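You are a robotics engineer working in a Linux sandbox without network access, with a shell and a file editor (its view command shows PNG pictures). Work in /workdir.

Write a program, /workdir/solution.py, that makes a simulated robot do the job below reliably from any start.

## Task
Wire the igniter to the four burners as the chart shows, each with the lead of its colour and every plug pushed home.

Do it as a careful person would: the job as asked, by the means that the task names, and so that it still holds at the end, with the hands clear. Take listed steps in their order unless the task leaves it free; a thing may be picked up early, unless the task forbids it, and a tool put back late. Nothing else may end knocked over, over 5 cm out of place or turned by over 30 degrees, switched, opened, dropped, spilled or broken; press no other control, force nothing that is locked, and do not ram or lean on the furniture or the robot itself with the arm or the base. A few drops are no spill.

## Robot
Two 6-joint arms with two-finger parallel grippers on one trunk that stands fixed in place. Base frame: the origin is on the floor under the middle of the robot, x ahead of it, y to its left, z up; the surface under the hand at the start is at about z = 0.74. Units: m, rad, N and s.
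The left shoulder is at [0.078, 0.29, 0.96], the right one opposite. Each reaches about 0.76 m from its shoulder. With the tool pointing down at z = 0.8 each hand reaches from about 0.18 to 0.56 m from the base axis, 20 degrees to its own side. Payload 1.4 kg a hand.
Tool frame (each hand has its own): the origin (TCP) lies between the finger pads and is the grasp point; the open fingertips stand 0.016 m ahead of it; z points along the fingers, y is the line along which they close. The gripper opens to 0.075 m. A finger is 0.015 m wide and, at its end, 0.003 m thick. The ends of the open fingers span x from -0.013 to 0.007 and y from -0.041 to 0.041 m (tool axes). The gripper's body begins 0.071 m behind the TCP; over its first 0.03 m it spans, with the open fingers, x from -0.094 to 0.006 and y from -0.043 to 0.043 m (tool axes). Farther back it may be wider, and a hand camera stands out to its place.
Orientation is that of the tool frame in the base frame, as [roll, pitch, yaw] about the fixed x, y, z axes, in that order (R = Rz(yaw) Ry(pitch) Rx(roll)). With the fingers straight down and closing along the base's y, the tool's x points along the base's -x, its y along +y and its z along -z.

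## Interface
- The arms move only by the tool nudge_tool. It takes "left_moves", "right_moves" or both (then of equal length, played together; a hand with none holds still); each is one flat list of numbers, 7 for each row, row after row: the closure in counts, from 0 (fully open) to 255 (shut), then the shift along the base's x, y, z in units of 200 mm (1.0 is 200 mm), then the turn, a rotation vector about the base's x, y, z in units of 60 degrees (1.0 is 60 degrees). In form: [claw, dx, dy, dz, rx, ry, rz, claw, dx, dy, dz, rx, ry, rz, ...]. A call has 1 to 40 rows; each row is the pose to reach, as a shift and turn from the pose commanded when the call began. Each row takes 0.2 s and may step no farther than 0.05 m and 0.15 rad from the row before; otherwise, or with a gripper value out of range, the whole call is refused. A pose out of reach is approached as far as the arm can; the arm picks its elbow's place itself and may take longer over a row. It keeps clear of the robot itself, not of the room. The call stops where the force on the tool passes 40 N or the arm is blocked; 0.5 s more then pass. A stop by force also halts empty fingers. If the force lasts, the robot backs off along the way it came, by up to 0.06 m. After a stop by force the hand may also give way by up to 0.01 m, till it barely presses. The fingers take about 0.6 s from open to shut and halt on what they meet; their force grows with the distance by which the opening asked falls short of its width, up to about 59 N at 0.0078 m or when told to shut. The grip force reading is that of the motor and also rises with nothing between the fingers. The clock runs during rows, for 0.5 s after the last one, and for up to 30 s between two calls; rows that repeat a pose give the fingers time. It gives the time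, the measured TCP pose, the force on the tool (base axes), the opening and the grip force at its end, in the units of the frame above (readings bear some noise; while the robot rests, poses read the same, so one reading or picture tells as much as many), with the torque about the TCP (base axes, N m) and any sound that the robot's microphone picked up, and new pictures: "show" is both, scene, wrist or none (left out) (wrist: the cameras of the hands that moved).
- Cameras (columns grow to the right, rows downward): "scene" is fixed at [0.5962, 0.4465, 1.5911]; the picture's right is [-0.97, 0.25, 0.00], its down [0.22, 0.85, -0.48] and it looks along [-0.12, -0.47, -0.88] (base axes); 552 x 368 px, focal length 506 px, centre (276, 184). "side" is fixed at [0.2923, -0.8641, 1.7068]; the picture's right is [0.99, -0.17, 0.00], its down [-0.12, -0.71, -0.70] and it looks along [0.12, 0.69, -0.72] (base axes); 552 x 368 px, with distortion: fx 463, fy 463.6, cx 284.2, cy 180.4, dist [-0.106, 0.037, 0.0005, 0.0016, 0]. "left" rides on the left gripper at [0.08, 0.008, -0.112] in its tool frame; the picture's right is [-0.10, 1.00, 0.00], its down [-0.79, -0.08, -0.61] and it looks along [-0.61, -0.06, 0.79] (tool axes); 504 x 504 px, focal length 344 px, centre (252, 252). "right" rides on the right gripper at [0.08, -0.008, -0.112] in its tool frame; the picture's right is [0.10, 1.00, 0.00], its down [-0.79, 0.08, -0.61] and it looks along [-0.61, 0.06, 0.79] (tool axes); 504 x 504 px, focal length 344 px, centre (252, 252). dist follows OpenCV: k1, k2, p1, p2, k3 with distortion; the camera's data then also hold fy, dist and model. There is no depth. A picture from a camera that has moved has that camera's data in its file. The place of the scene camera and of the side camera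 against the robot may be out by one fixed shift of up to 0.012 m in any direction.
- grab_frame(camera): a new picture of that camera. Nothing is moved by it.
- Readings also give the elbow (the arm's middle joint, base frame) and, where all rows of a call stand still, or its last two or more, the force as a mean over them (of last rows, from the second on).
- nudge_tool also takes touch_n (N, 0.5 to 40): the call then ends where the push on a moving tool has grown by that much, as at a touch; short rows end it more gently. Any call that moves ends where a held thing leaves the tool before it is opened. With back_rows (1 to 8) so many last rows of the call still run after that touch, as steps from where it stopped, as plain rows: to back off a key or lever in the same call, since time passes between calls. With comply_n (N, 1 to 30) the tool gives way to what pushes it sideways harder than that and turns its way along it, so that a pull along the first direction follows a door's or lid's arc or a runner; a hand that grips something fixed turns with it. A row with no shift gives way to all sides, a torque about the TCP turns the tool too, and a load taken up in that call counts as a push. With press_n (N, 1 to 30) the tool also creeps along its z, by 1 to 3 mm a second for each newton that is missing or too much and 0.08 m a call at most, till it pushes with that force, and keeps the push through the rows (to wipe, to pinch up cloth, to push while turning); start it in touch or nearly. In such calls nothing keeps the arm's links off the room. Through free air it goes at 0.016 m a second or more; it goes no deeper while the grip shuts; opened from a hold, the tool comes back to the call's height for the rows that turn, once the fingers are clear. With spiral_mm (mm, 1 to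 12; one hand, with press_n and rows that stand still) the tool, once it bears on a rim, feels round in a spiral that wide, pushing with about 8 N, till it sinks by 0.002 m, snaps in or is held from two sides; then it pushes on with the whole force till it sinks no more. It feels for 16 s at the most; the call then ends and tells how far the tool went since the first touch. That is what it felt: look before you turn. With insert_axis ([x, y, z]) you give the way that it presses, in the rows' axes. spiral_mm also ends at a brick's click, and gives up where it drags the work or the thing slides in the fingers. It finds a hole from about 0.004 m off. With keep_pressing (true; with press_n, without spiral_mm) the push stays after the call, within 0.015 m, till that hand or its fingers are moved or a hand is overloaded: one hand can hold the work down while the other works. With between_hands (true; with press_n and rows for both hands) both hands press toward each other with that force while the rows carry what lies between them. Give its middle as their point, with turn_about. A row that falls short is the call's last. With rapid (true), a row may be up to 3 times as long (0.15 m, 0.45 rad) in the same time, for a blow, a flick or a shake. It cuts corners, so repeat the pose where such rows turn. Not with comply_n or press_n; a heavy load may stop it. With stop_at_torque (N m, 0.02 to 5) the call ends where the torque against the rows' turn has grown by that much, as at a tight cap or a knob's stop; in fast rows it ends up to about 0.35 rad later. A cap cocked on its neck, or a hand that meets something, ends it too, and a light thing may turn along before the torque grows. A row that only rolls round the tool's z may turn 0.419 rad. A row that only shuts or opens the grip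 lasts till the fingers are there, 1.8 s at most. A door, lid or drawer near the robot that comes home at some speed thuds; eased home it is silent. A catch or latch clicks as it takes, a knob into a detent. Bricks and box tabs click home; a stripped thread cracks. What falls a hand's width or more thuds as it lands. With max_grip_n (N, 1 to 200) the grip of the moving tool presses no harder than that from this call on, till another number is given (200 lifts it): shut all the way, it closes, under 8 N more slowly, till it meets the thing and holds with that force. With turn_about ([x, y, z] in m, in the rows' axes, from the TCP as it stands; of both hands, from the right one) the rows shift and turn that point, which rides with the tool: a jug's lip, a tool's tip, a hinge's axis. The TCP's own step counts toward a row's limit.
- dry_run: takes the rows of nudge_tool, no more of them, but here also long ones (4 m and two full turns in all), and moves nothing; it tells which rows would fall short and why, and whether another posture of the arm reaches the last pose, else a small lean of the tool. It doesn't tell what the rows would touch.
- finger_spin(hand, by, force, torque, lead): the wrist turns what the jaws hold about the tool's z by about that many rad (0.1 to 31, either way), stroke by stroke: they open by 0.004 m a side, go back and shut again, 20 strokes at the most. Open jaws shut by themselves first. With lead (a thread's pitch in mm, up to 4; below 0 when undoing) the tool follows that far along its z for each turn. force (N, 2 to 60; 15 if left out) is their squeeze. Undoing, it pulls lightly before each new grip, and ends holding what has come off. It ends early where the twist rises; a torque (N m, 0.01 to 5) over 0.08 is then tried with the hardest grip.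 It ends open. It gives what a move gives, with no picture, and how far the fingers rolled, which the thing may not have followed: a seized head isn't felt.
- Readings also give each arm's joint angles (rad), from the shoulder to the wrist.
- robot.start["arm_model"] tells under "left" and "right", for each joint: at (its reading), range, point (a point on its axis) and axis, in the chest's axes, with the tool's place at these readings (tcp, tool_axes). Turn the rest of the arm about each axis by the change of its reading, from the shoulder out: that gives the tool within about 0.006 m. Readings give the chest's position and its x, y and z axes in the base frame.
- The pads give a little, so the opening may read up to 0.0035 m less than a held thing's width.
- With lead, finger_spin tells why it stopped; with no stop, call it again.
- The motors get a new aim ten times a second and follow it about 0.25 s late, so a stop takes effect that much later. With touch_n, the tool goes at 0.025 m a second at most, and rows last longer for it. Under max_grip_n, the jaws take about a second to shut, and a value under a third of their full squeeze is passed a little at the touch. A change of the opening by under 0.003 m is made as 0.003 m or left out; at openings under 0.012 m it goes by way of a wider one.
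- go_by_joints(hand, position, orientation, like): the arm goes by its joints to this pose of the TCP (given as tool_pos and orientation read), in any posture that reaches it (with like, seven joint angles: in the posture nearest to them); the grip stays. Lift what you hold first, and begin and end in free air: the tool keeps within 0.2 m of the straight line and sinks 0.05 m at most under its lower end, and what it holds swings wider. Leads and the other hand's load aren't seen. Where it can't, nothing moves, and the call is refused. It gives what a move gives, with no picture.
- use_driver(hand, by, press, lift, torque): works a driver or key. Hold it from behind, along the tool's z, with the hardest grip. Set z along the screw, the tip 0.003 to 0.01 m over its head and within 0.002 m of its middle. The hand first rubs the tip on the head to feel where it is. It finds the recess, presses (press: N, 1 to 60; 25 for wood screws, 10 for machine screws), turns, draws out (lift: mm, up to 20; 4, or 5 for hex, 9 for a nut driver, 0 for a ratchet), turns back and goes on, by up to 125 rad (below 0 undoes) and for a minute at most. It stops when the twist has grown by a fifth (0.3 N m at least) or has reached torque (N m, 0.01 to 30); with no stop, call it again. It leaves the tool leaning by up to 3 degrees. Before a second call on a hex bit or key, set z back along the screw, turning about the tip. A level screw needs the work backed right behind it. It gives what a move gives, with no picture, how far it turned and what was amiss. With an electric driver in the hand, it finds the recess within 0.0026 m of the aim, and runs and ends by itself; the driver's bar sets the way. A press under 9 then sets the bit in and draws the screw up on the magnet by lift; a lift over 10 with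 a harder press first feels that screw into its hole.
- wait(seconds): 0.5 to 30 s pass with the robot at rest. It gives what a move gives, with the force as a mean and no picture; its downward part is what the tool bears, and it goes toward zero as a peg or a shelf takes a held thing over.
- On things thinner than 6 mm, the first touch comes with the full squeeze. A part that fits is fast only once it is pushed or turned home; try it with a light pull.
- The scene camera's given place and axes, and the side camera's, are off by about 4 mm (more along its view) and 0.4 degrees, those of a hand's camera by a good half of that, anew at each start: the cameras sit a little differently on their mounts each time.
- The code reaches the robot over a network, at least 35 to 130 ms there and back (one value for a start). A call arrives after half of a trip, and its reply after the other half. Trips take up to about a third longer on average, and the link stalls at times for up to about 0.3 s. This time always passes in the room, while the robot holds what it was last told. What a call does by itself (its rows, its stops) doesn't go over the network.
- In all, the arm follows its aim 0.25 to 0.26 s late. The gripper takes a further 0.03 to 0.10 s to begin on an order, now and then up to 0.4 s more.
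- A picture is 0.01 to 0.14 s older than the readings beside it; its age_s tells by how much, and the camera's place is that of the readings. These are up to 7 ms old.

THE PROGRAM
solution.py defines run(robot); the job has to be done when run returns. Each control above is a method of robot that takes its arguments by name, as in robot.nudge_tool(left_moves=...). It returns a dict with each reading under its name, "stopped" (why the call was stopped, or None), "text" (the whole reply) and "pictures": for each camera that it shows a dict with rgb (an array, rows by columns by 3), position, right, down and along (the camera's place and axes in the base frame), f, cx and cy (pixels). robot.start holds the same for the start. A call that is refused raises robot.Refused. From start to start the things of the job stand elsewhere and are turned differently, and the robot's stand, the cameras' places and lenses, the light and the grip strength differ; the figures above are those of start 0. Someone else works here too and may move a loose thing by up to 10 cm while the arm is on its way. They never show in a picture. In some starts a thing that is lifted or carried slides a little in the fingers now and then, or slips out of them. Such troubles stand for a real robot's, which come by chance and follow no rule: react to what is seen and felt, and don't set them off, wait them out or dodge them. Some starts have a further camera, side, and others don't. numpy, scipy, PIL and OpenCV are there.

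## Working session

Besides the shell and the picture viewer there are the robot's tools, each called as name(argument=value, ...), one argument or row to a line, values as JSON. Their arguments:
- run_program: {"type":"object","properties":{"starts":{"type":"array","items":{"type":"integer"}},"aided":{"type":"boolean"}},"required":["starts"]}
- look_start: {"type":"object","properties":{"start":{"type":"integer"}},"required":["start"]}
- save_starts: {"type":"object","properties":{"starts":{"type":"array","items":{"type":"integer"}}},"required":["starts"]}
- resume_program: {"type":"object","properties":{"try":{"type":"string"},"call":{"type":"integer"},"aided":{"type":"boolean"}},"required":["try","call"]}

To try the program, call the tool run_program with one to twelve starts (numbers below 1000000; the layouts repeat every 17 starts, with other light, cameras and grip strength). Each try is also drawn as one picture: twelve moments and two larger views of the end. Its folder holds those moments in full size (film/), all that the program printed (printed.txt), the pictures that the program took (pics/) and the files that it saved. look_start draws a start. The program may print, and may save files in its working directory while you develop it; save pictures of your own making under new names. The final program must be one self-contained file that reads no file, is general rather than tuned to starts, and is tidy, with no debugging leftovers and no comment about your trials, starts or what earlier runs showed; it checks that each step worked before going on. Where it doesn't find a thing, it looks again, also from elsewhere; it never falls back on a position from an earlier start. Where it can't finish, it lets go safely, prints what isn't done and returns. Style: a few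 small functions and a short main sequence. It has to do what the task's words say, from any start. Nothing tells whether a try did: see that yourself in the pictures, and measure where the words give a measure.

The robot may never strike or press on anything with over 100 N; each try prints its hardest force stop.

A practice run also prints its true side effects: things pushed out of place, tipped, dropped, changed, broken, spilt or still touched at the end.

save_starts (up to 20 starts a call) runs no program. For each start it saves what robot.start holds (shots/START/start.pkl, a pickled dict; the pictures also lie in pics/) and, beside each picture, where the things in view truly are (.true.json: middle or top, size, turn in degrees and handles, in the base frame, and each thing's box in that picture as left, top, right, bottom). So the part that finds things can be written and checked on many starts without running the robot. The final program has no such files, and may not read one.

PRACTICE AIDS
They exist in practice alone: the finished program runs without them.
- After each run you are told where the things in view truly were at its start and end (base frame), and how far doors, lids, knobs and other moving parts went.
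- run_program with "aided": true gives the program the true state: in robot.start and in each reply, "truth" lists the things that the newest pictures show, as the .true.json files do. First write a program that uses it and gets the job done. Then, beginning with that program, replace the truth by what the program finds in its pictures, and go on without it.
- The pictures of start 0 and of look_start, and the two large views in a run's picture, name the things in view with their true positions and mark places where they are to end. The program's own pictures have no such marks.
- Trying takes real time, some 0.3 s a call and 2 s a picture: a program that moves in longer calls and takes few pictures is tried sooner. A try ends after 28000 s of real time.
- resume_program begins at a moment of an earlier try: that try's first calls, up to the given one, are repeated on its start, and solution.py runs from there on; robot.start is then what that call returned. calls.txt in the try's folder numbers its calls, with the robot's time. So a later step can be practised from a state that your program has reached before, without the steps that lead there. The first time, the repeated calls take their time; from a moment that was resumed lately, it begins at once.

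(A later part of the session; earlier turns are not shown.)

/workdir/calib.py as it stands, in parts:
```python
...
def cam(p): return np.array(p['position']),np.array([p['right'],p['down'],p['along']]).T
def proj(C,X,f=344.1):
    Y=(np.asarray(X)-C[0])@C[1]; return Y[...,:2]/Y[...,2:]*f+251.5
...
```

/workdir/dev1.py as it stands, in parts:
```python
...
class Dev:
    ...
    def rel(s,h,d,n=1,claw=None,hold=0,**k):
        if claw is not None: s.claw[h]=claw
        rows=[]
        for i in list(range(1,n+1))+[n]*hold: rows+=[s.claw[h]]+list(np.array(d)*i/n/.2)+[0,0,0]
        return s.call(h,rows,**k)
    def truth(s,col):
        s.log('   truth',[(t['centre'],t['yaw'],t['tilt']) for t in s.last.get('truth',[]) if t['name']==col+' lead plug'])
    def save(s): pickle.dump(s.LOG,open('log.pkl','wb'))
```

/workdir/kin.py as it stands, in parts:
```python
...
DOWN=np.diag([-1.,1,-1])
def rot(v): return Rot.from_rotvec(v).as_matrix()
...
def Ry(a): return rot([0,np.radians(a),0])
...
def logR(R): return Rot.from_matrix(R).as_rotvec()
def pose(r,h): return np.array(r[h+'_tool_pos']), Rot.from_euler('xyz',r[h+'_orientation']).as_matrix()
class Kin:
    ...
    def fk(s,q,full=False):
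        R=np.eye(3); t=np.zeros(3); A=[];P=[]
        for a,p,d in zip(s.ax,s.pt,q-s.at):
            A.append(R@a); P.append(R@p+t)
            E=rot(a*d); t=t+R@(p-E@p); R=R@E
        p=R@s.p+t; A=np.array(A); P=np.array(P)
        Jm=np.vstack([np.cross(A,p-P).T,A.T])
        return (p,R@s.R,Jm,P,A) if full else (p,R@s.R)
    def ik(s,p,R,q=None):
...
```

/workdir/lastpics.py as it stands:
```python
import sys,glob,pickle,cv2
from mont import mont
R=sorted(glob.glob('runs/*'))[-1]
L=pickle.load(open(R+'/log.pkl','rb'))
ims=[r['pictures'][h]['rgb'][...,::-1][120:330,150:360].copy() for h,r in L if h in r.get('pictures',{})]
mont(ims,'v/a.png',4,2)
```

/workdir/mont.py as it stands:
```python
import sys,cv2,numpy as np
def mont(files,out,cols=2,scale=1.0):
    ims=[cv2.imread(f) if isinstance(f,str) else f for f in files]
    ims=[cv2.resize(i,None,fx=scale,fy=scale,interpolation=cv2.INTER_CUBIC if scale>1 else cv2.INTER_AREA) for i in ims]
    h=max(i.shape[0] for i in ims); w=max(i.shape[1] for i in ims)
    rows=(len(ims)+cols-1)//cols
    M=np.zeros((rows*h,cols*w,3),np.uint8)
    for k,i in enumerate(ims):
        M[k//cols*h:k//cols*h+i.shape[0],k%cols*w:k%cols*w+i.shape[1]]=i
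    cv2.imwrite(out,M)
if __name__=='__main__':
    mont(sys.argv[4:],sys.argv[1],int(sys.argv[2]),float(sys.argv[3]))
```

run_program(
  starts=[0],
  aided=true,
)

```text
start 0: the program ran to its end; ended at 17 s after 10 calls; force stops 0; side effects: spark red lead a is still touched; picture: runs/005_start0/film.png
truly, at the start (base frame, m): red ignition lead middle [0.377, 0.01, 0.743]; red lead plug middle [0.379, 0.207, 0.746], turned 2.0 degrees; red lead plug middle [0.391, -0.186, 0.746], turned -178.0 degrees; yellow ignition lead middle [0.337, -0.075, 0.743]; yellow lead plug middle [0.296, 0.117, 0.746], turned 13.0 degrees; yellow lead plug middle [0.393, -0.264, 0.746], turned -166.0 degrees; blue ignition lead middle [0.322, 0.09, 0.744]; blue lead plug middle [0.333, 0.287, 0.746], turned -2.0 degrees; blue lead plug middle [0.292, -0.103, 0.747], turned 156.0 degrees; white ignition lead middle [0.431, 0.039, 0.743]; white lead plug middle [0.45, 0.235, 0.746], turned -3.0 degrees; white lead plug middle [0.428, -0.158, 0.746], turned 177.0 degrees
truly, at the end (base frame, m): red ignition lead middle [0.362, -0.003, 0.751]; red lead plug middle [0.457, 0.117, 0.776], turned -88.0 degrees; red lead plug middle [0.391, -0.183, 0.746], turned -166.0 degrees; yellow ignition lead middle [0.337, -0.075, 0.743]; yellow lead plug middle [0.296, 0.117, 0.746], turned 13.0 degrees; yellow lead plug middle [0.393, -0.264, 0.746], turned -166.0 degrees; blue ignition lead middle [0.322, 0.09, 0.744]; blue lead plug middle [0.333, 0.287, 0.746], turned -2.0 degrees; blue lead plug middle [0.292, -0.103, 0.747], turned 156.0 degrees; white ignition lead middle [0.431, 0.039, 0.743]; white lead plug middle [0.45, 0.235, 0.746], turned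 -3.0 degrees; white lead plug middle [0.428, -0.158, 0.746], turned 177.0 degrees; wiring chart middle [0.745, 0.008, 0.873], turned -79.0 degrees
```

```bash
cd /workdir; R=$(ls -d runs/* | tail -1); cat $R/log.txt; python3 lastpics.py
```

```text
1 right t 2.1 true [ 0.2514 -0.3011  0.9993] [ 0.1 -0.2 -0.2] F [-0.6, -0.1, 0.2] w 0.075 0.0 {} []
2 left t 5.2 true [0.3672 0.196  0.8191] [  0.3 -20.   91.7] F [-2.6, 0.7, 0.2] w 0.0305 0.0 {} []
3 left t 6.2 true [0.3725 0.1952 0.7814] [ -0.2 -19.9  92. ] F [1.6, -1.4, 0.1] w 0.0305 0.0 {'show': 'wrist'} []
4 left t 7.0 true [0.3693 0.1979 0.7725] [ -0.  -19.9  92.2] F [0.9, -1.6, 0.7] w 0.0305 0.1 {} []
5 left t 9.7 true [0.3683 0.197  0.7538] [  0.1 -20.   92.1] F [0.4, -0.7, 1.6] w 0.0305 0.1 {'touch_n': 5, 'show': 'wrist'} ["stopped in row 10 (left hand): the force on the tool changed by as much as was asked; the commanded pose now lies on the row's line, as far along as the tool got"]
6 left t 10.6 true [0.3659 0.1972 0.7536] [  0.7 -20.1  91.8] F [-0.2, -0.3, -0.3] w 0.012 58.8 {'show': 'wrist'} []
   truth [([0.376, 0.207, 0.747], 3.0, 90), ([0.391, -0.186, 0.746], -178.0, 90)]
7 left t 12.0 true [0.3676 0.199  0.8073] [  0.4 -19.9  92. ] F [-0.9, 0.4, -0.9] w 0.012 59.0 {'show': 'both'} []
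   truth [([0.377, 0.207, 0.801], 3.0, 90), ([0.39, -0.18, 0.746], -179.0, 90)]
8 left t 15.5 true [0.412  0.1294 0.8095] [ -0.2 -20.3   2.6] F [2.1, -1.2, 0.2] w 0.012 58.6 {'show': 'both'} []
   truth [([0.436, 0.12, 0.805], -86.0, 93), ([0.391, -0.183, 0.746], -170.0, 90)]
9 left t 16.5 true [0.4277 0.1276 0.7825] [  0.2 -19.7   1.2] F [-0.6, 0.6, 0.2] w 0.012 58.9 {} []
10 left t 17.3 true [0.4334 0.129  0.7802] [  0.1 -19.    1.5] F [-0.9, 0.5, -0.7] w 0.012 59.0 {'show': 'both'} []
   truth [([0.457, 0.117, 0.776], -88.0, 90), ([0.391, -0.183, 0.746], -166.0, 90)]
```

View /workdir/v/a.png

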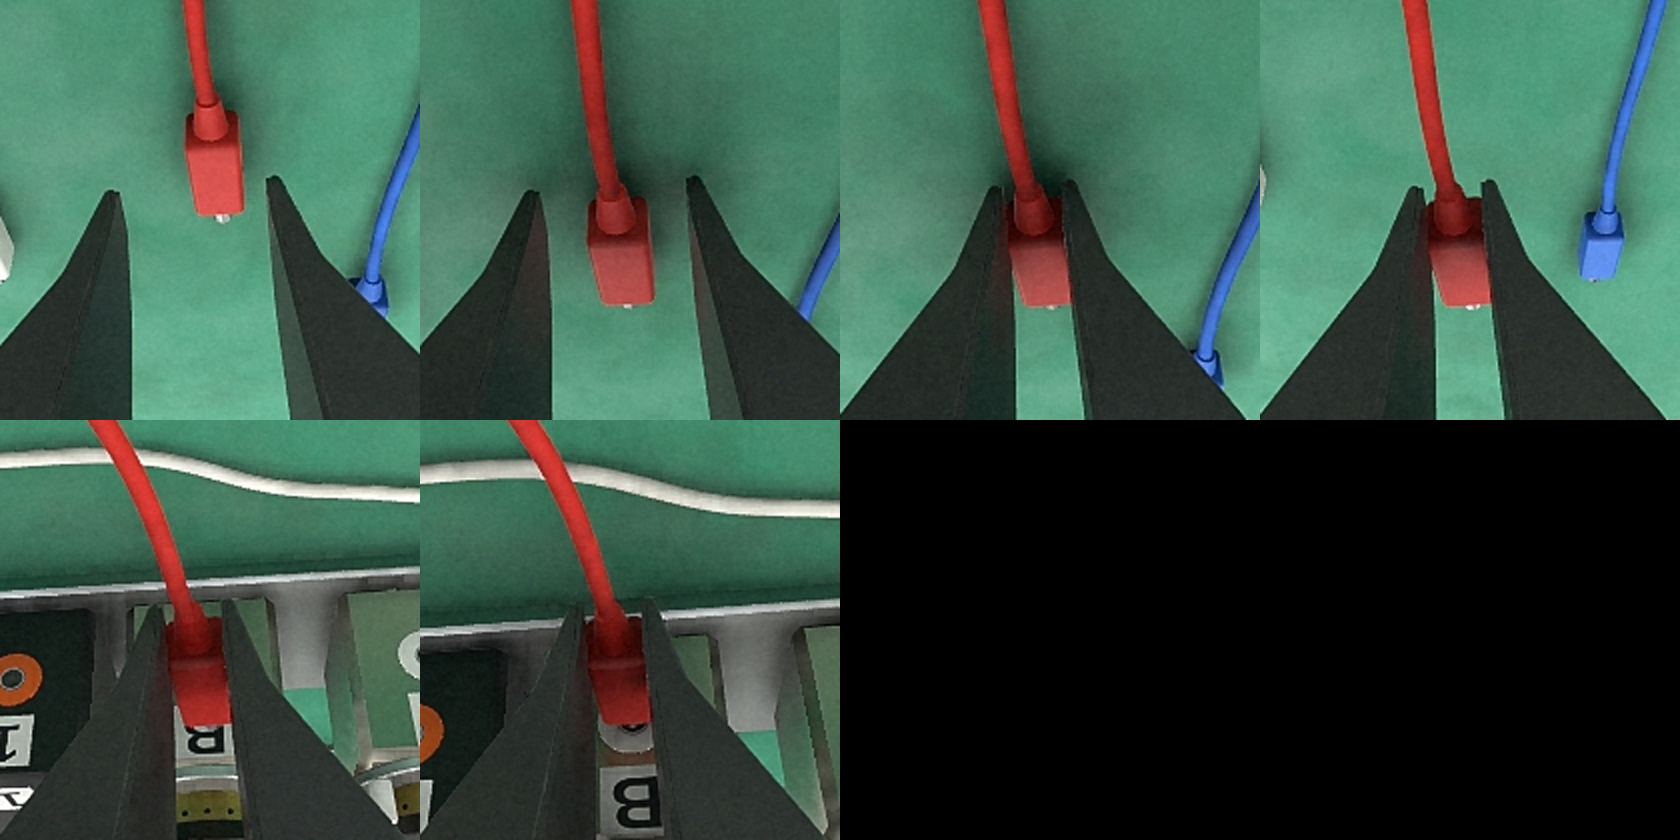

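```bash
cd /workdir; cat > calib4.py <<'E'
from calib import *
run=sys.argv[1]
st,L=pickle.load(open(f'runs/{run}/log.pkl','rb'))
P=[(l[0],l[4]['pictures'][l[0]],np.array(l[4][l[0]+'_joint angles'])[J],pose(l[4],l[0])) for l in L if l[4].get('pictures')]
K={h:Kin(st,h) for h in('left','right')}
obs,x0=pickle.load(open(f'runs/{run}/obs.pkl','rb'))
Y=np.array([.186,.118,.06,.02,-.02,-.06,-.118,-.186])
G={'o':(6,.04),'s':(3,.05),'r':(3,.06),'t':(3,.005),'m':(3,.002),'n':(3,.004),'g':(6,.02),'b':(6,.005),'w':(3,.05)}
def unpack(e,mode):
    d={};i=0
    for k,(n,s) in G.items():
        d[k]=e[i:i+n]*s if k in mode else np.zeros(n); i+=n*(k in mode)
    return d
PRE=[K[h].fk(q,True) for h,p,q,_ in P]
def camof(d,i):
    h,p,q,(Pr,Rr)=P[i]; C=cam(p); P0,R0,Jm,pts,ax=PRE[i]
    com=P0+R0@np.array([-.044,0,-.11]); lev=np.einsum('ij,ij->i',np.cross(com-pts,[0,0,-1]),ax)
    dq=d['o']+d['g']*(q-np.array([.5,.5,1.6,.8,1.6,.5]))+d['b']*np.tanh(lev/.01); dq[1:4]+=d['s']*lev[1:4]
    P1,R1=K[h].fk(q+dq); P1=Pr+P1-P0; R1=rot(d['w'])@R1@R0.T@Rr
    P1=P1+R1@d['t']; R1=R1@rot(d['r'])
    return P1+R1@(Rr.T@(C[0]-Pr)+d['m']),R1@Rr.T@C[1]@rot(d['n'])
I=np.array([o[0] for o in obs]);Kk=np.array([o[1] for o in obs]);UV=np.array([o[2] for o in obs])
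def res(x,mode):
    n=(len(x)-4)//2; d={'left':unpack(x[4:4+n],mode),'right':unpack(x[4+n:],mode)}
    X=x[:3]+Y[:,None]*np.array([-np.sin(x[3]),np.cos(x[3]),0]); r=np.zeros_like(UV)
    for i in set(I): r[I==i]=proj(camof(d[P[i][0]],i),X[Kk[I==i]])-UV[I==i]
    return np.r_[r.ravel()/.4,x[4:]]
np.set_printoptions(suppress=True,linewidth=200)
for mode in sys.argv[2:]:
    n=sum(G[k][0] for k in mode)
    s=least_squares(res,np.r_[x0[:4],np.zeros(2*n)],loss='soft_l1',args=(mode,),x_scale='jac',max_nfev=25); y=s.x
    print(mode,'cost',round(s.cost,1),'rms px',(np.std(s.fun[:2*len(obs)])*.4).round(2),y[:4].round(4))
    for e in(y[4:4+n],y[4+n:]):
        d=unpack(e,mode); print('    ',*[k+str((d[k]*(1000 if k in'tm' else 1 if k in 'sg' else 57.3)).round(3 if k in 'sg' else 1)) for k in mode])
E
python3 calib4.py 003_start0 rtmn wmn osmn osrmn osrtmnb; python3 calib4.py 003_start9 rtmn osrmn osrtmnb
```

```text
rtmn cost 1300.4 rms px 3.28 [ 0.4775 -0.0098  0.7808 -0.016 ]
     r[-0.3  0.8 -1.6] t[ 0.8 -0.9  1.3] m[ 0.1 -0.1  0.2] n[ 0.  0. -0.]
     r[-2.4 -0.8  0.2] t[-3.9 -6.5 -8.5] m[-0.4 -0.5 -0.8] n[-0.1  0.  -0. ]
wmn cost 857.3 rms px 2.2 [ 0.4783 -0.0094  0.7839 -0.0018]
     w[-0.8  3.9  4.6] m[ 4.  -0.5  1.4] n[-2.3 -1.1  1.9]
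     w[ 0.9 -1.6  2.1] m[ -8.5  -7.1 -12.2] n[0.6 0.  1.7]
osmn cost 191.1 rms px 0.61 [0.4754 0.0062 0.7702 0.0225]
     o[-1.6  0.4  0.2  1.2 -1.4  1.9] s[0.023 0.012 0.071] m[-0.9  1.8  2.2] n[-0.1  0.2 -0.3]
     o[ 1.   0.5  0.2 -2.2 -0.4 -1.5] s[ 0.027  0.014 -0.103] m[-4.  -1.1 -8. ] n[-0.1  0.2  1.2]
osrmn cost 127.9 rms px 0.51 [0.475  0.011  0.7727 0.0307]
     o[-2.3 -0.3  0.6  1.6 -1.5  0.2] s[ 0.041  0.001 -0.009] r[ 0.2 -0.1 -1.8] m[-0.4  0.8 -0.2] n[-0.  0. -0.]
     o[ 1.3 -0.7  1.2 -3.2 -0.6 -0.5] s[ 0.047  0.006 -0.104] r[-0.3  0.4 -0.5] m[-5.4  0.6 -7.8] n[-0.1  0.   0. ]
osrtmnb cost 125.5 rms px 0.5 [0.4758 0.0098 0.7683 0.0284]
     o[-2.1  0.4  0.2  1.4 -1.5  1.3] s[0.023 0.005 0.005] r[ 0.1 -0.3 -0.8] t[0.3 2.  3.1] m[-0.   0.1  0.4] n[-0.  0. -0.] b[ 0.   0.1  0.   0.2  0.1 -0. ]
     o[ 1.3  0.2  0.3 -3.  -0.5 -0.7] s[ 0.03   0.012 -0.075] r[-0.5  0.2 -0. ] t[-3.  -0.1 -4.3] m[-2.   0.  -1.7] n[-0.  0. -0.] b[0.  0.1 0.3 0.1 0.1 0. ]
rtmn cost 1638.8 rms px 3.86 [ 0.5311 -0.0024  0.7862 -0.0025]
     r[-2.4  1.  -0.8] t[-6.  -3.8 -4. ] m[-0.6 -0.5 -0.5] n[-0.   0.  -0.1]
     r[1.1 0.6 0.5] t[-6.3 -3.2 -7.1] m[-0.7 -0.4 -0.7] n[-0.1 -0.   0. ]
osrmn cost 165.6 rms px 0.56 [0.5138 0.0043 0.7765 0.0081]
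     o[-0.1 -2.   1.5  2.   0.2  2.8] s[0.051 0.002 0.021] r[ 0.4 -0.2  1.9] m[-0.7 -1.5 -1.5] n[-0.  -0.1  0. ]
     o[ 0.8 -1.3  2.   0.5 -0.2  0.1] s[ 0.046 -0.009 -0.046] r[-0.3  0.1  0.6] m[-4.9  0.3 -8.3] n[-0.1  0.   0. ]
osrtmnb cost 171.9 rms px 0.6 [0.516  0.0034 0.7697 0.0057]
     o[-0.1  0.   0.4  1.7  0.2  0.8] s[ 0.009  0.023 -0.006] r[ 0.3 -0.3 -0.2] t[-0.  -1.3  1.3] m[-0.  -1.1  0.5] n[-0.1 -0.1 -0. ] b[-0.  -0.1  0.2  0.2  0.  -0. ]
     o[ 0.6  0.1  0.5  0.5 -0.2  0.3] s[ 0.013  0.022 -0.039] r[-0.4 -0.2  0.3] t[-2.2 -0.3 -2.4] m[-1.6 -0.2 -1.5] n[-0.1  0.   0. ] b[-0.   0.1  0.4  0.1  0.1 -0. ]
```

```bash
cd /workdir; cat >> calib4.py <<'E'
r=s.fun[:2*len(obs)].reshape(-1,2)*.4
for i in sorted(set(I)): print(i,P[i][0],P[i][2].round(2),(I==i).sum(),r[I==i].mean(0).round(2),r[I==i].std(0).round(2),P[i][1]['age_s'])
E
python3 calib4.py 003_start9 osmn
```

```text
osmn cost 166.1 rms px 0.56 [0.5138 0.004  0.7768 0.0073]
     o[-0.1 -2.1  1.6  1.9  0.2  1. ] s[ 0.053 -0.     0.018] m[-0.4 -2.2 -1.4] n[-0.2 -0.4 -0.1]
     o[ 0.7 -1.4  2.1  0.4 -0.2  0.6] s[ 0.048 -0.009 -0.058] m[-5.1 -0.4 -8.7] n[-0.   0.2  0.2]
0 left [0.42 0.7  0.99 1.44 1.57 0.42] 5 [-1.54 -0.03] [0.12 0.03] 0.11
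1 left [0.48 0.56 1.51 0.78 1.72 0.46] 6 [1.12 0.02] [0.18 0.18] 0.099
2 left [0.78 0.55 1.43 0.83 1.88 0.73] 8 [-0.62 -0.79] [0.33 0.27] 0.111
3 left [0.43 0.41 1.98 0.36 1.75 0.39] 4 [-0.2  -0.33] [0.06 0.13] 0.109
4 left [0.63 0.64 1.72 0.42 1.82 0.58] 4 [0.03 0.08] [0.25 0.08] 0.087
5 left [0.76 0.8  1.4  0.61 1.87 0.72] 5 [0.15 0.46] [0.15 0.08] 0.109
6 left [0.8  0.32 2.04 0.34 2.   0.71] 6 [-0.06 -0.17] [0.38 0.32] 0.087
7 left [0.87 0.4  1.24 1.25 1.84 0.83] 8 [-0.    0.22] [0.19 0.03] 0.109
8 left [ 0.27  0.21  1.9   0.7   1.44 -0.4 ] 5 [0.7  0.19] [0.25 0.1 ] 0.096
9 left [ 0.19  0.35  1.82  0.8   1.28 -1.01] 5 [-1.04 -0.21] [0.2  0.19] 0.085
10 left [0.75 0.73 1.2  1.16 1.92 1.44] 6 [0.54 0.03] [0.11 0.38] 0.101
11 left [0.44 0.52 1.55 1.11 1.92 1.66] 2 [-0.11 -0.35] [0.05 0.27] 0.112
12 left [0.31 0.49 1.63 1.12 1.9  1.9 ] 1 [-0.39 -0.16] [0. 0.] 0.101
15 left [0.68 0.21 1.91 0.87 1.63 0.34] 5 [0.24 0.54] [0.04 0.12] 0.098
16 right [0.42 0.7  0.99 1.44 1.57 0.42] 6 [-1.32  0.11] [0.07 0.25] 0.114
17 right [0.49 0.56 1.51 0.77 1.72 0.46] 6 [ 0.21 -0.57] [0.16 0.1 ] 0.093
18 right [0.78 0.55 1.44 0.82 1.87 0.72] 8 [0.49 0.13] [0.1  0.05] 0.095
19 right [0.43 0.4  1.98 0.36 1.76 0.4 ] 4 [ 0.29 -0.43] [0.23 0.32] 0.106
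20 right [0.63 0.64 1.71 0.43 1.82 0.58] 4 [-0.73  0.14] [0.6  0.08] 0.084
21 right [0.75 0.8  1.4  0.62 1.86 0.71] 5 [-0.98  0.42] [0.48 0.23] 0.096
22 right [0.81 0.33 2.06 0.32 2.01 0.71] 6 [0.2 0.1] [0.52 0.17] 0.108
23 right [0.86 0.41 1.22 1.27 1.84 0.83] 8 [0.02 0.04] [0.08 0.2 ] 0.096
24 right [ 0.28  0.22  1.9   0.7   1.43 -0.4 ] 6 [ 0.15 -0.04] [0.07 0.26] 0.107
25 right [ 0.19  0.35  1.81  0.8   1.28 -1.01] 5 [0.1  0.03] [0.06 0.1 ] 0.105
26 right [0.76 0.73 1.2  1.16 1.92 1.44] 6 [-0.54 -0.4 ] [0.23 0.49] 0.115
27 right [0.44 0.53 1.54 1.11 1.92 1.67] 2 [ 0.46 -0.89] [0.02 0.18] 0.116
28 right [0.31 0.49 1.63 1.12 1.91 1.9 ] 1 [1.52 0.26] [0. 0.] 0.105
31 right [0.68 0.21 1.9  0.87 1.63 0.33] 4 [-0.07  0.2 ] [0.04 0.01] 0.102
```

```bash
cd /workdir; cat > solution.py <<'E'
import sys; sys.path.insert(0,'/workdir')
from dev1 import *
def run(robot):
    D=Dev(robot,pickle.load(open('/workdir/shots/0/start.pkl','rb'))); h='left'; D.claw[h]=255
    D.rel(h,[-.008,0,0],n=2,show='wrist'); D.truth('red')
    D.rel(h,[0,0,0],n=5,press_n=20,spiral_mm=5,insert_axis=[1,.03,0],show='wrist'); D.truth('red')
    D.rel(h,[0,0,0],n=5,press_n=28,insert_axis=[1,.03,0],show='wrist'); D.truth('red')
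    D.rel(h,[-.003,0,0],n=2,show='wrist'); D.truth('red')
    D.rel(h,[-.003,0,0],n=2); D.truth('red')
    D.rel(h,[-.003,0,0],n=2,show='wrist'); D.truth('red')
    D.rel(h,[.006,0,0],n=2); D.truth('red')
    D.rel(h,[0,0,0],claw=170,show='wrist'); D.truth('red')
    D.rel(h,[-.01,0,.04],n=3,show='wrist'); D.truth('red')
    D.save()
E
```

```text
(no output)
```

resume_program(
  try="005_start0",
  call=10,
  aided=true,
)

```text
start 0: the program ran to its end; ended at 45 s after 9 calls; force stops 0; side effects: none; picture: runs/006_start0/film.png
truly, at the start (base frame, m): red ignition lead middle [0.377, 0.01, 0.743]; red lead plug middle [0.379, 0.207, 0.746], turned 2.0 degrees; red lead plug middle [0.391, -0.186, 0.746], turned -178.0 degrees; yellow ignition lead middle [0.337, -0.075, 0.743]; yellow lead plug middle [0.296, 0.117, 0.746], turned 13.0 degrees; yellow lead plug middle [0.393, -0.264, 0.746], turned -166.0 degrees; blue ignition lead middle [0.322, 0.09, 0.744]; blue lead plug middle [0.333, 0.287, 0.746], turned -2.0 degrees; blue lead plug middle [0.292, -0.103, 0.747], turned 156.0 degrees; white ignition lead middle [0.431, 0.039, 0.743]; white lead plug middle [0.45, 0.235, 0.746], turned -3.0 degrees; white lead plug middle [0.428, -0.158, 0.746], turned 177.0 degrees
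truly, at the end (base frame, m): red ignition lead middle [0.36, -0.004, 0.743]; red lead plug middle [0.457, 0.126, 0.749], turned -70.0 degrees; red lead plug middle [0.391, -0.183, 0.746], turned -165.0 degrees; yellow ignition lead middle [0.337, -0.075, 0.743]; yellow lead plug middle [0.296, 0.117, 0.746], turned 13.0 degrees; yellow lead plug middle [0.393, -0.264, 0.746], turned -166.0 degrees; blue ignition lead middle [0.322, 0.09, 0.744]; blue lead plug middle [0.333, 0.287, 0.746], turned -2.0 degrees; blue lead plug middle [0.292, -0.103, 0.747], turned 156.0 degrees; white ignition lead middle [0.431, 0.039, 0.743]; white lead plug middle [0.45, 0.235, 0.746], turned -3.0 degrees; white lead plug middle [0.428, -0.158, 0.746], turned 177.0 degrees; wiring chart middle [0.745, 0.008, 0.873], turned -79.0 degrees
```

```bash
cd /workdir; R=$(ls -d runs/* | tail -1); cat $R/log.txt; python3 lastpics.py
```

```text
1 left t 18.3 true [0.4312 0.1271 0.7796] [ -0.2 -19.6   1.5] F [1.7, 0.5, -0.1] w 0.012 58.6 {'show': 'wrist'} []
   truth [([0.456, 0.118, 0.775], -88.0, 90), ([0.391, -0.183, 0.746], -166.0, 90)]
2 left t 37.3 true [0.4394 0.1294 0.7856] [ 3.2 -6.2  1.1] F [-13.9, 3.4, 2.6] w 0.0119 58.9 {'press_n': 20, 'spiral_mm': 5, 'insert_axis': [1, 0.03, 0], 'show': 'wrist'} ['the left tool went since the first touch: [0.0013, -0.0003, 0.0025]']
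   truth [([0.458, 0.118, 0.778], -90.0, 84), ([0.391, -0.183, 0.746], -165.0, 90)]
3 left t 38.9 true [0.4365 0.1306 0.7905] [4.  0.8 0.5] F [-19.2, 4.4, 7.2] w 0.0119 59.5 {'press_n': 28, 'insert_axis': [1, 0.03, 0], 'show': 'wrist'} []
   truth [([0.452, 0.119, 0.782], -91.0, 77), ([0.391, -0.183, 0.746], -165.0, 90)]
4 left t 39.9 true [0.4366 0.1305 0.7907] [4.1 0.7 0.5] F [-14.9, 2.0, 8.9] w 0.0119 58.4 {'show': 'wrist'} []
   truth [([0.452, 0.119, 0.782], -91.0, 77), ([0.391, -0.183, 0.746], -165.0, 90)]
5 left t 40.9 true [0.4368 0.1304 0.7901] [3.7 0.  0.5] F [-14.1, 2.0, 8.8] w 0.0119 59.2 {} []
   truth [([0.453, 0.118, 0.782], -91.0, 78), ([0.391, -0.183, 0.746], -165.0, 90)]
6 left t 41.9 true [0.437  0.13   0.7898] [ 3.4 -0.7  0.6] F [-14.1, 2.3, 8.9] w 0.0119 58.7 {'show': 'wrist'} []
   truth [([0.453, 0.118, 0.781], -91.0, 79), ([0.391, -0.183, 0.746], -165.0, 90)]
7 left t 42.9 true [0.4364 0.1306 0.7901] [3.9 0.3 0.5] F [-18.3, 3.9, 7.5] w 0.0119 59.2 {} []
   truth [([0.453, 0.119, 0.782], -91.0, 78), ([0.391, -0.183, 0.746], -165.0, 90)]
8 left t 43.9 true [0.4376 0.1257 0.7895] [ 3.6 -0.2  0.4] F [-18.2, 1.4, 7.9] w 0.0251 0.8 {'show': 'wrist'} []
   truth [([0.457, 0.126, 0.749], -70.0, 94), ([0.391, -0.183, 0.746], -165.0, 90)]
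9 left t 45.1 true [0.4528 0.1233 0.8063] [ 1.8 -4.3  1.1] F [-11.1, 3.2, -0.8] w 0.0251 0.7 {'show': 'wrist'} []
   truth [([0.457, 0.126, 0.749], -70.0, 94), ([0.391, -0.183, 0.746], -165.0, 90)]
```

View /workdir/v/a.png

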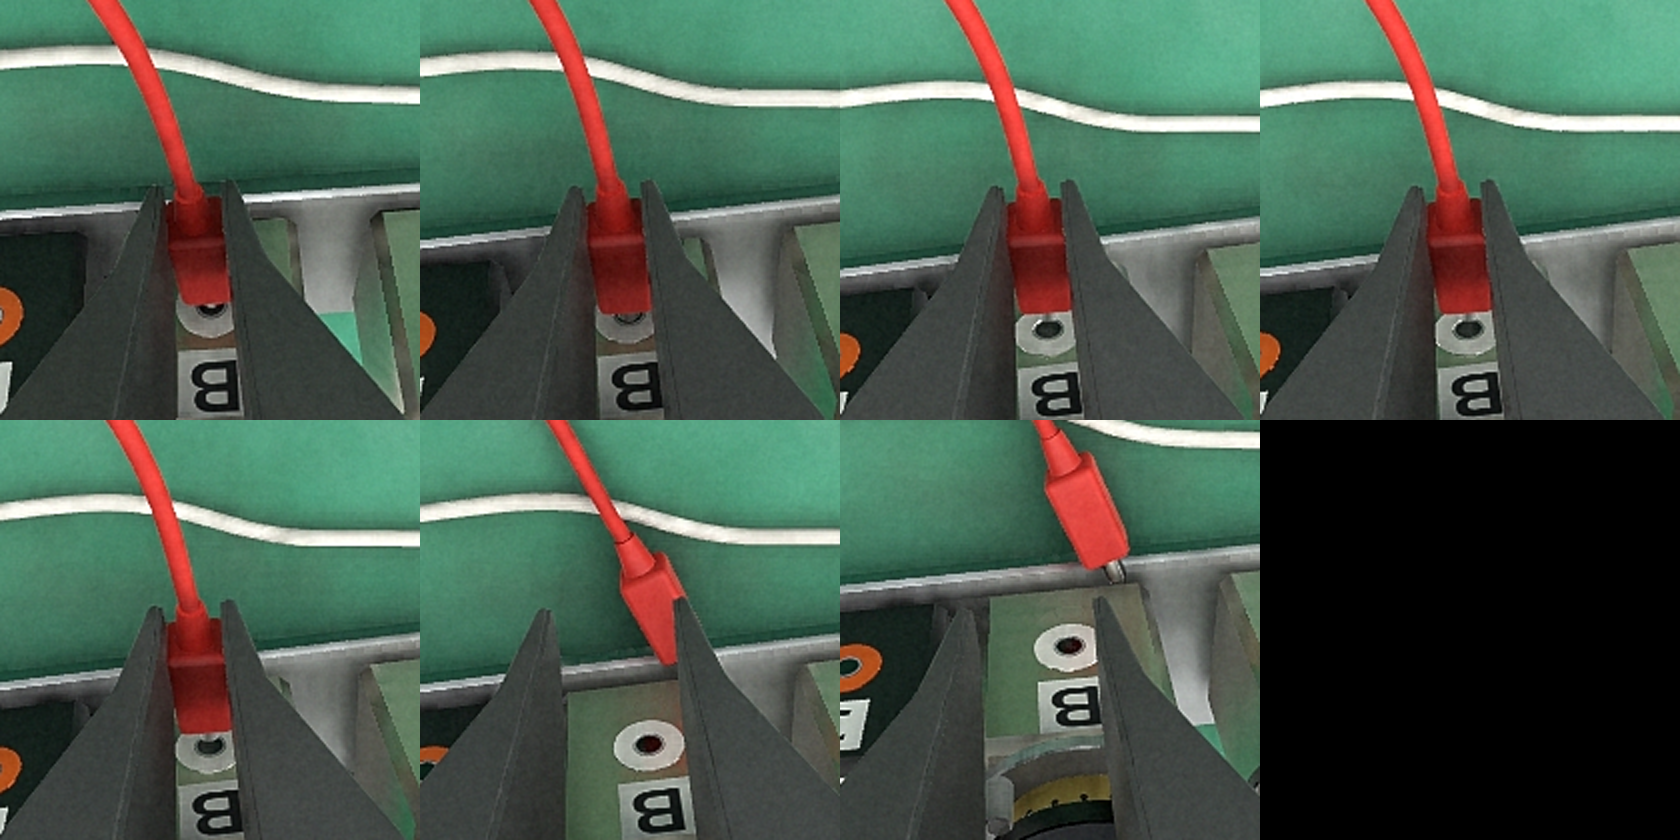

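```bash
cd /workdir; cat > tmp.py <<'E'
import pickle
from kin import *
np.set_printoptions(suppress=True,linewidth=200)
st=pickle.load(open('shots/0/start.pkl','rb')); K=Kin(st,'left')
L=pickle.load(open('runs/002_start0/log.pkl','rb'))
qp=None
for h,p,R,claw,r in L[1:53]:
    q=np.array(r['left_joint angles'])[J]; qc,_=K.ik(p,R,q); qa,_=K.ik(*pose(r,'left'),q)
    Jm=K.fk(q,True)[2]; tau=-Jm.T@np.r_[r['left_wrist_force'],r['left_torque']]
    if qp is not None: print('dcmd',((qc-qp)*1000).round().astype(int),'err',((qa-qc)*1000).round().astype(int),'tau',tau.round(2))
    qp=qc
E
python3 tmp.py
```

```text
dcmd [  94  384 -358  -26    0   94] err [  3 -14  28 -21   2  -3] tau [-0.   -0.67 -1.44 -1.23 -0.05  0.19]
dcmd [  0  21  40 -61   0   0] err [-1 -8  7 -6  2 -1] tau [ 0.05 -0.07  0.04  0.1  -0.01 -0.01]
dcmd [ -2   9 -18   9   0  -2] err [  0 -11  21 -15   2   0] tau [-0.24 -0.22 -0.99 -0.98  0.08  0.08]
dcmd [ -2  10 -18   9   0  -2] err [  2 -10  17 -12   1   2] tau [ 0.1  -1.09 -1.57 -1.11 -0.16  0.14]
dcmd [ -2  10 -19   9   0  -2] err [  1 -12  21 -16   2   3] tau [ 0.11 -0.25 -0.48 -0.39 -0.06  0.01]
dcmd [ -2  10 -19   9   0  -2] err [  2 -12  17 -12   2   4] tau [ 0.04 -0.6  -1.13 -0.94 -0.07  0.06]
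dcmd [ -2  10 -20  10   0  -2] err [  2 -13  16 -10   2   3] tau [ 0.08 -0.53 -0.67 -0.45 -0.06  0.04]
dcmd [ -2  11 -20  10   0  -2] err [ 3 -8  8  3  0  4] tau [ 0.06 -0.91 -1.05 -0.68 -0.06  0.05]
dcmd [  2 -11  20 -10   0   2] err [  3   0 -12  11   2   4] tau [ 0.08  0.89  0.81  0.42  0.01 -0.03]
dcmd [  2 -10  20 -10   0   2] err [ 1  2 -7  7  0  1] tau [ 0.14  0.71  1.34  1.15  0.   -0.13]
dcmd [  2 -10  19  -9   0   2] err [ 0  5  0  5 -1  0] tau [-0.07  0.27  0.59  0.53  0.02 -0.07]
dcmd [  2 -10  19  -9   0   2] err [ 1  8  0  0  0 -1] tau [ 0.04  1.89  1.91  1.05  0.09 -0.08]
dcmd [  2 -10  18  -9   0   2] err [-2 10 -5  5 -1 -4] tau [ 0.21  0.16  0.51  0.5  -0.07 -0.03]
dcmd [ 2 -9 18 -9  0  2] err [-3 11 -5  4 -1 -5] tau [ 0.31  0.45  0.68  0.51 -0.08 -0.05]
dcmd [ 2 -9 17 -8  0  2] err [-4  7  1  1 -1 -5] tau [ 0.03  0.13  0.71  0.73 -0.02 -0.05]
dcmd [ 2 -9 17 -8  0  2] err [-3  9 -5  5 -1 -5] tau [-0.17  0.29  0.53  0.43  0.11 -0.06]
dcmd [-4 -5 10 -5  0 -4] err [ 0  7  1  3 -1 -2] tau [ 0.1   0.59  0.68  0.4  -0.   -0.05]
dcmd [-4 -5 10 -5  0 -4] err [ 0 10 -6  6 -1  1] tau [-0.01  0.19  0.79  0.76  0.03 -0.11]
dcmd [-4 -5 10 -5  0 -4] err [ 2 10 -5  5 -1  3] tau [ 0.18  0.67  1.15  0.86 -0.08 -0.09]
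dcmd [-4 -5  9 -4  0 -4] err [ 2 10 -3  0  0  3] tau [-0.16  0.12  0.78  0.79  0.08 -0.11]
dcmd [-4 -5  9 -4  0 -4] err [ 2  8 -2  2  0  3] tau [-0.02  0.14  0.36  0.29  0.02 -0.09]
dcmd [-4 -5  9 -4  0 -4] err [ 0  9 -3  5  0  4] tau [-0.09  0.16  0.38  0.31  0.05 -0.09]
dcmd [-4 -5  9 -4  0 -4] err [ 3  7  2  4 -1  6] tau [ 0.07 -0.18 -0.35 -0.27 -0.01  0.01]
dcmd [-4 -5  9 -4  0 -4] err [ 2  7 -1  4  0  5] tau [-0.39  0.27  0.73  0.62  0.2  -0.11]
dcmd [ 4  5 -9  4  0  4] err [ 2  2 11 -2  0  3] tau [-0.1   0.21  0.01 -0.13  0.05  0.01]
dcmd [ 4  5 -9  4  0  4] err [-1 -2  1 -2  0 -2] tau [-0.07 -0.3  -0.33 -0.18  0.01  0.  ]
dcmd [ 4  5 -9  4  0  4] err [-2 -4 -2  0 -1 -3] tau [-0.08 -0.24 -0.47 -0.37  0.    0.04]
dcmd [ 4  5 -9  4  0  4] err [ -2   0 -10   4  -1  -3] tau [-0.27 -0.6  -0.91 -0.61  0.09  0.01]
dcmd [ 4  5 -9  4  0  4] err [-2 -8  4 -4  0 -3] tau [ 0.08 -0.51 -0.56 -0.3  -0.09  0.09]
dcmd [  4   5 -10   5   0   4] err [-2 -5  2 -2 -1 -4] tau [-0.4   0.3  -0.28 -0.5   0.18  0.03]
dcmd [  4   5 -10   5   0   4] err [ -4 -10  12 -10   0  -7] tau [ 0.21 -0.37 -0.58 -0.42 -0.1   0.08]
dcmd [  4   5 -10   5   0   4] err [ -5 -11  16 -13   0  -7] tau [-0.38  0.3  -0.15 -0.33  0.15  0.02]
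dcmd [  4   5 -10   5   0   4] err [-5 -8  8 -6 -1 -6] tau [ 0.5  -0.38 -0.74 -0.59 -0.24  0.18]
dcmd [  3   5 -10   5   0   3] err [-4 -9 11 -8 -1 -6] tau [ 0.05 -0.45 -0.57 -0.35 -0.    0.01]
dcmd [ 0 -2 -3  6  0  0] err [ -4  -6   8 -11  -1  -6] tau [ 0.17  0.12  0.41  0.39 -0.07 -0.05]
dcmd [ 0 -2 -4  6  0  0] err [ -1  -5  14 -13   1  -3] tau [-0.32  0.36 -0.07 -0.3   0.12  0.03]
dcmd [ 0 -2 -4  6  0  0] err [ -2  -3  14 -11  -1  -2] tau [-0.04 -0.27 -0.71 -0.63 -0.02  0.07]
dcmd [ 0 -2 -4  6  0  0] err [-2  0  2 -4  0 -1] tau [-0.   -0.27 -0.37 -0.23 -0.02  0.04]
dcmd [ 0 -2 -4  6  0  0] err [ -1  -1   9 -11   0  -1] tau [ 0.15  0.55  0.57  0.33 -0.02 -0.02]
dcmd [ 0 -2 -4  6  0  0] err [ -4   2  11 -11  -2  -2] tau [-0.02  0.5   1.3   1.17  0.04 -0.12]
dcmd [ 0 -2 -4  6  0  0] err [-2  5 12 -7 -2 -3] tau [-0.21 -0.52 -0.41 -0.12  0.04  0.02]
dcmd [ 0 -2 -4  6  0  0] err [-2  6  5 -4 -1 -3] tau [-0.59 -0.75 -1.13 -0.8   0.19  0.04]
dcmd [ 0  2  4 -6  0  0] err [-2  3  2 -2 -1 -3] tau [-0.06  0.2   0.16  0.04  0.04 -0.01]
dcmd [ 0  2  4 -6  0  0] err [-3  3 -3  5 -1 -4] tau [ 0.16 -0.46 -1.08 -0.96 -0.11  0.11]
dcmd [ 0  2  4 -6  0  0] err [-2 -1  1  2 -1 -3] tau [ 0.32 -0.35  0.03  0.25 -0.14  0.02]
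dcmd [ 0  2  4 -6  0  0] err [-2 -3 -2  5 -1 -1] tau [ 0.26  0.24  0.5   0.41 -0.09  0.01]
dcmd [ 0  2  4 -6  0  0] err [-1 -5  1  0 -1 -1] tau [ 0.06  0.48  0.38  0.12  0.02 -0.03]
dcmd [ 0  2  4 -6  0  0] err [ 0 -9 11 -6 -1  0] tau [ 0.11  0.6   0.79  0.51 -0.01 -0.07]
dcmd [ 0  2  3 -6  0  0] err [-3 -8  7  1  1 -2] tau [ 0.2  -0.86 -1.68 -1.35 -0.13  0.15]
dcmd [ 0  2  4 -6  0  0] err [-1 -6  0  3  0 -2] tau [ 0.07  0.2  -0.15 -0.31  0.03  0.02]
dcmd [-204 -182  343 -161    0 -204] err [  5   4  -2   7 -22   5] tau [-0.27  0.66  1.04  0.66  0.19 -0.08]
```

```bash
cd /workdir; cat > dev2.py <<'E'
import numpy as np, pickle
from kin import *
np.set_printoptions(suppress=True,linewidth=200)
class Dev:
    """joint-space commands; commanded pose is tracked exactly"""
    def __init__(s,robot,st=None):
        s.robot=robot; s.last=robot.start; st=st or robot.start
        s.K={h:Kin(st,h) for h in('left','right')}; s.LOG=[]; s.f=open('log.txt','w'); s.claw={'left':0,'right':0}
        s.qc={h:s.q(h) for h in s.K}; s.quiet=False
    def log(s,*a): print(*a,file=s.f,flush=True)
    def q(s,h): return s.K[h].ik(*pose(s.last,h),np.array(s.last[h+'_joint angles'])[J])[0]
    def play(s,h,qs,claw=None,**k):
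        if claw is not None: s.claw[h]=claw
        p0,R0=s.K[h].fk(s.qc[h]); rows=[]
        for q in qs:
            p,R=s.K[h].fk(q); rows+=[s.claw[h],*(p-p0)/.2,*logR(R@R0.T)/(np.pi/3)]
        r=s.robot.nudge_tool(**{h+'_moves':[float(x) for x in rows]},**k); s.last=r; s.qc[h]=qs[-1]; s.LOG.append((h,r,qs[-1],s.q(h)))
        extra=[x for x in r['text'].split('\n') if not x.startswith(('left_','right_','chest','t:','left joints','right joints'))]
        P,R=pose(r,h)
        if not s.quiet or extra: s.log(len(s.LOG),h,'t',r['t'],'read',P.round(4),np.degrees(Rot.from_matrix(R@DOWN.T).as_euler('xyz')).round(1),'qerr',((s.q(h)-qs[-1])*1000).round().astype(int),'F',r.get(h+'_mean force',r[h+'_wrist_force']),'w',r[h+'_gripper_width'],extra or '')
        return r
    def line(s,h,q,step=.03):
        q0=s.qc[h]; (p0,R0),(p1,R1)=s.K[h].fk(q0),s.K[h].fk(q)
        n=int(max(1,np.ceil(max(np.linalg.norm(p1-p0)/step,np.linalg.norm(logR(R1@R0.T))/.12,np.abs(q-q0).max()/.12))))
        return [q0+(q-q0)*i/n for i in range(1,n+1)]
    def go(s,h,p,R,hold=0,step=.03,**k):
        q=s.K[h].ik(np.array(p),R,s.qc[h])[0]
        return s.play(h,s.line(h,q,step)+[q]*hold,**k)
    def truth(s,col):
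        s.log('   truth',[(t['centre'],t['yaw'],t['tilt']) for t in s.last.get('truth',[]) if t['name']==col+' lead plug'])
    def save(s): pickle.dump(s.LOG,open('log.pkl','wb'))
E
cat > solution.py <<'E'
import sys; sys.path.insert(0,'/workdir')
from dev2 import *
def run(robot):
    D=Dev(robot); h='left'; D.quiet=True; rng=np.random.default_rng(0)
    D.go('right',[.25,-.3,1.],DOWN)
    R=Ry(-20)@DOWN; p=np.array([.42,.10,.80]); K=D.K[h]
    D.go(h,p,R,claw=210)
    B=np.array([4,10,-16,12,3,5])*.001
    def dith(q,a,n,rep=1,end=0): 
        return [q+B*(a+(end-a)*i/n)*(-1)**i for i in range(n) for _ in range(rep)]+[q]
    V={'plain':lambda q:[q,q],'slow':lambda q:[D.qc[h]+(q-D.qc[h])*i/8 for i in range(1,9)],'a2n8':lambda q:dith(q,2,8),'a4n10':lambda q:dith(q,4,10),'a2n6r2':lambda q:dith(q,2,6,2),'a2n20':lambda q:dith(q,2,20),'a1.2n10r2':lambda q:dith(q,1.2,10,2)}
    for name,f in V.items():
        E=[];Q=[]
        for i in range(10):
            t=p+rng.uniform(-.006,.006,3); q=K.ik(t,R,D.qc[h])[0]
            r=D.play(h,f(q)); E.append(pose(r,h)[0]-K.fk(q)[0]); Q.append(D.q(h)-q)
        E=np.array(E)*1000;Q=np.array(Q)*1000
        D.log(name,'mean',E.mean(0).round(1),'sd',E.std(0).round(2),'q',Q.mean(0).round(1),Q.std(0).round(1),'z',E[:,2].round(1))
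    D.save()
E
```

```text
(no output)
```

run_program(
  starts=[0,26],
)

```text
start 0: the program ran to its end; ended at 216 s after 72 calls; force stops 0; side effects: none; picture: runs/007_start0/film.png
truly, at the start (base frame, m): red ignition lead middle [0.377, 0.01, 0.743]; red lead plug middle [0.379, 0.207, 0.746], turned 2.0 degrees; red lead plug middle [0.391, -0.186, 0.746], turned -178.0 degrees; yellow ignition lead middle [0.337, -0.075, 0.743]; yellow lead plug middle [0.296, 0.117, 0.746], turned 13.0 degrees; yellow lead plug middle [0.393, -0.264, 0.746], turned -166.0 degrees; blue ignition lead middle [0.322, 0.09, 0.744]; blue lead plug middle [0.333, 0.287, 0.746], turned -2.0 degrees; blue lead plug middle [0.292, -0.103, 0.747], turned 156.0 degrees; white ignition lead middle [0.431, 0.039, 0.743]; white lead plug middle [0.45, 0.235, 0.746], turned -3.0 degrees; white lead plug middle [0.428, -0.158, 0.746], turned 177.0 degrees
truly, at the end (base frame, m): red ignition lead middle [0.377, 0.01, 0.743]; red lead plug middle [0.379, 0.207, 0.746], turned 2.0 degrees; red lead plug middle [0.391, -0.186, 0.746], turned -178.0 degrees; yellow ignition lead middle [0.337, -0.075, 0.743]; yellow lead plug middle [0.296, 0.117, 0.746], turned 13.0 degrees; yellow lead plug middle [0.393, -0.264, 0.746], turned -166.0 degrees; blue ignition lead middle [0.322, 0.09, 0.744]; blue lead plug middle [0.333, 0.287, 0.746], turned -2.0 degrees; blue lead plug middle [0.292, -0.103, 0.747], turned 156.0 degrees; white ignition lead middle [0.431, 0.039, 0.743]; white lead plug middle [0.45, 0.235, 0.746], turned -3.0 degrees; white lead plug middle [0.428, -0.158, 0.746], turned 177.0 degrees; wiring chart middle [0.745, 0.008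, 0.873], turned -79.0 degrees

start 26: the program ran to its end; ended at 219 s after 72 calls; force stops 0; side effects: none; picture: runs/007_start26/film.png
truly, at the start (base frame, m): red ignition lead middle [0.427, 0.0, 0.743]; red lead plug middle [0.435, 0.197, 0.746], turned 0.0 degrees; red lead plug middle [0.435, -0.197, 0.746], turned 180.0 degrees; yellow ignition lead middle [0.32, 0.005, 0.743]; yellow lead plug middle [0.332, 0.202, 0.746], turned 0.0 degrees; yellow lead plug middle [0.313, -0.192, 0.746], turned 172.0 degrees; blue ignition lead middle [0.352, -0.058, 0.743]; blue lead plug middle [0.394, 0.135, 0.746], turned -10.0 degrees; blue lead plug middle [0.325, -0.253, 0.746], turned 170.0 degrees; white ignition lead middle [0.46, -0.101, 0.743]; white lead plug middle [0.458, 0.096, 0.746], turned 3.0 degrees; white lead plug middle [0.478, -0.297, 0.746], turned -177.0 degrees
truly, at the end (base frame, m): red ignition lead middle [0.427, 0.0, 0.743]; red lead plug middle [0.435, 0.197, 0.746], turned 0.0 degrees; red lead plug middle [0.435, -0.197, 0.746], turned 180.0 degrees; yellow ignition lead middle [0.32, 0.005, 0.743]; yellow lead plug middle [0.332, 0.202, 0.746], turned 0.0 degrees; yellow lead plug middle [0.313, -0.192, 0.746], turned 172.0 degrees; blue ignition lead middle [0.352, -0.058, 0.743]; blue lead plug middle [0.394, 0.135, 0.746], turned -10.0 degrees; blue lead plug middle [0.325, -0.253, 0.746], turned 170.0 degrees; white ignition lead middle [0.46, -0.101, 0.743]; white lead plug middle [0.458, 0.096, 0.746], turned 3.0 degrees; white lead plug middle [0.478, -0.297, 0.746], turned -177.0 degrees; wiring chart middle [0.784, -0.086, 0.873], turned -93.0 degrees
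```

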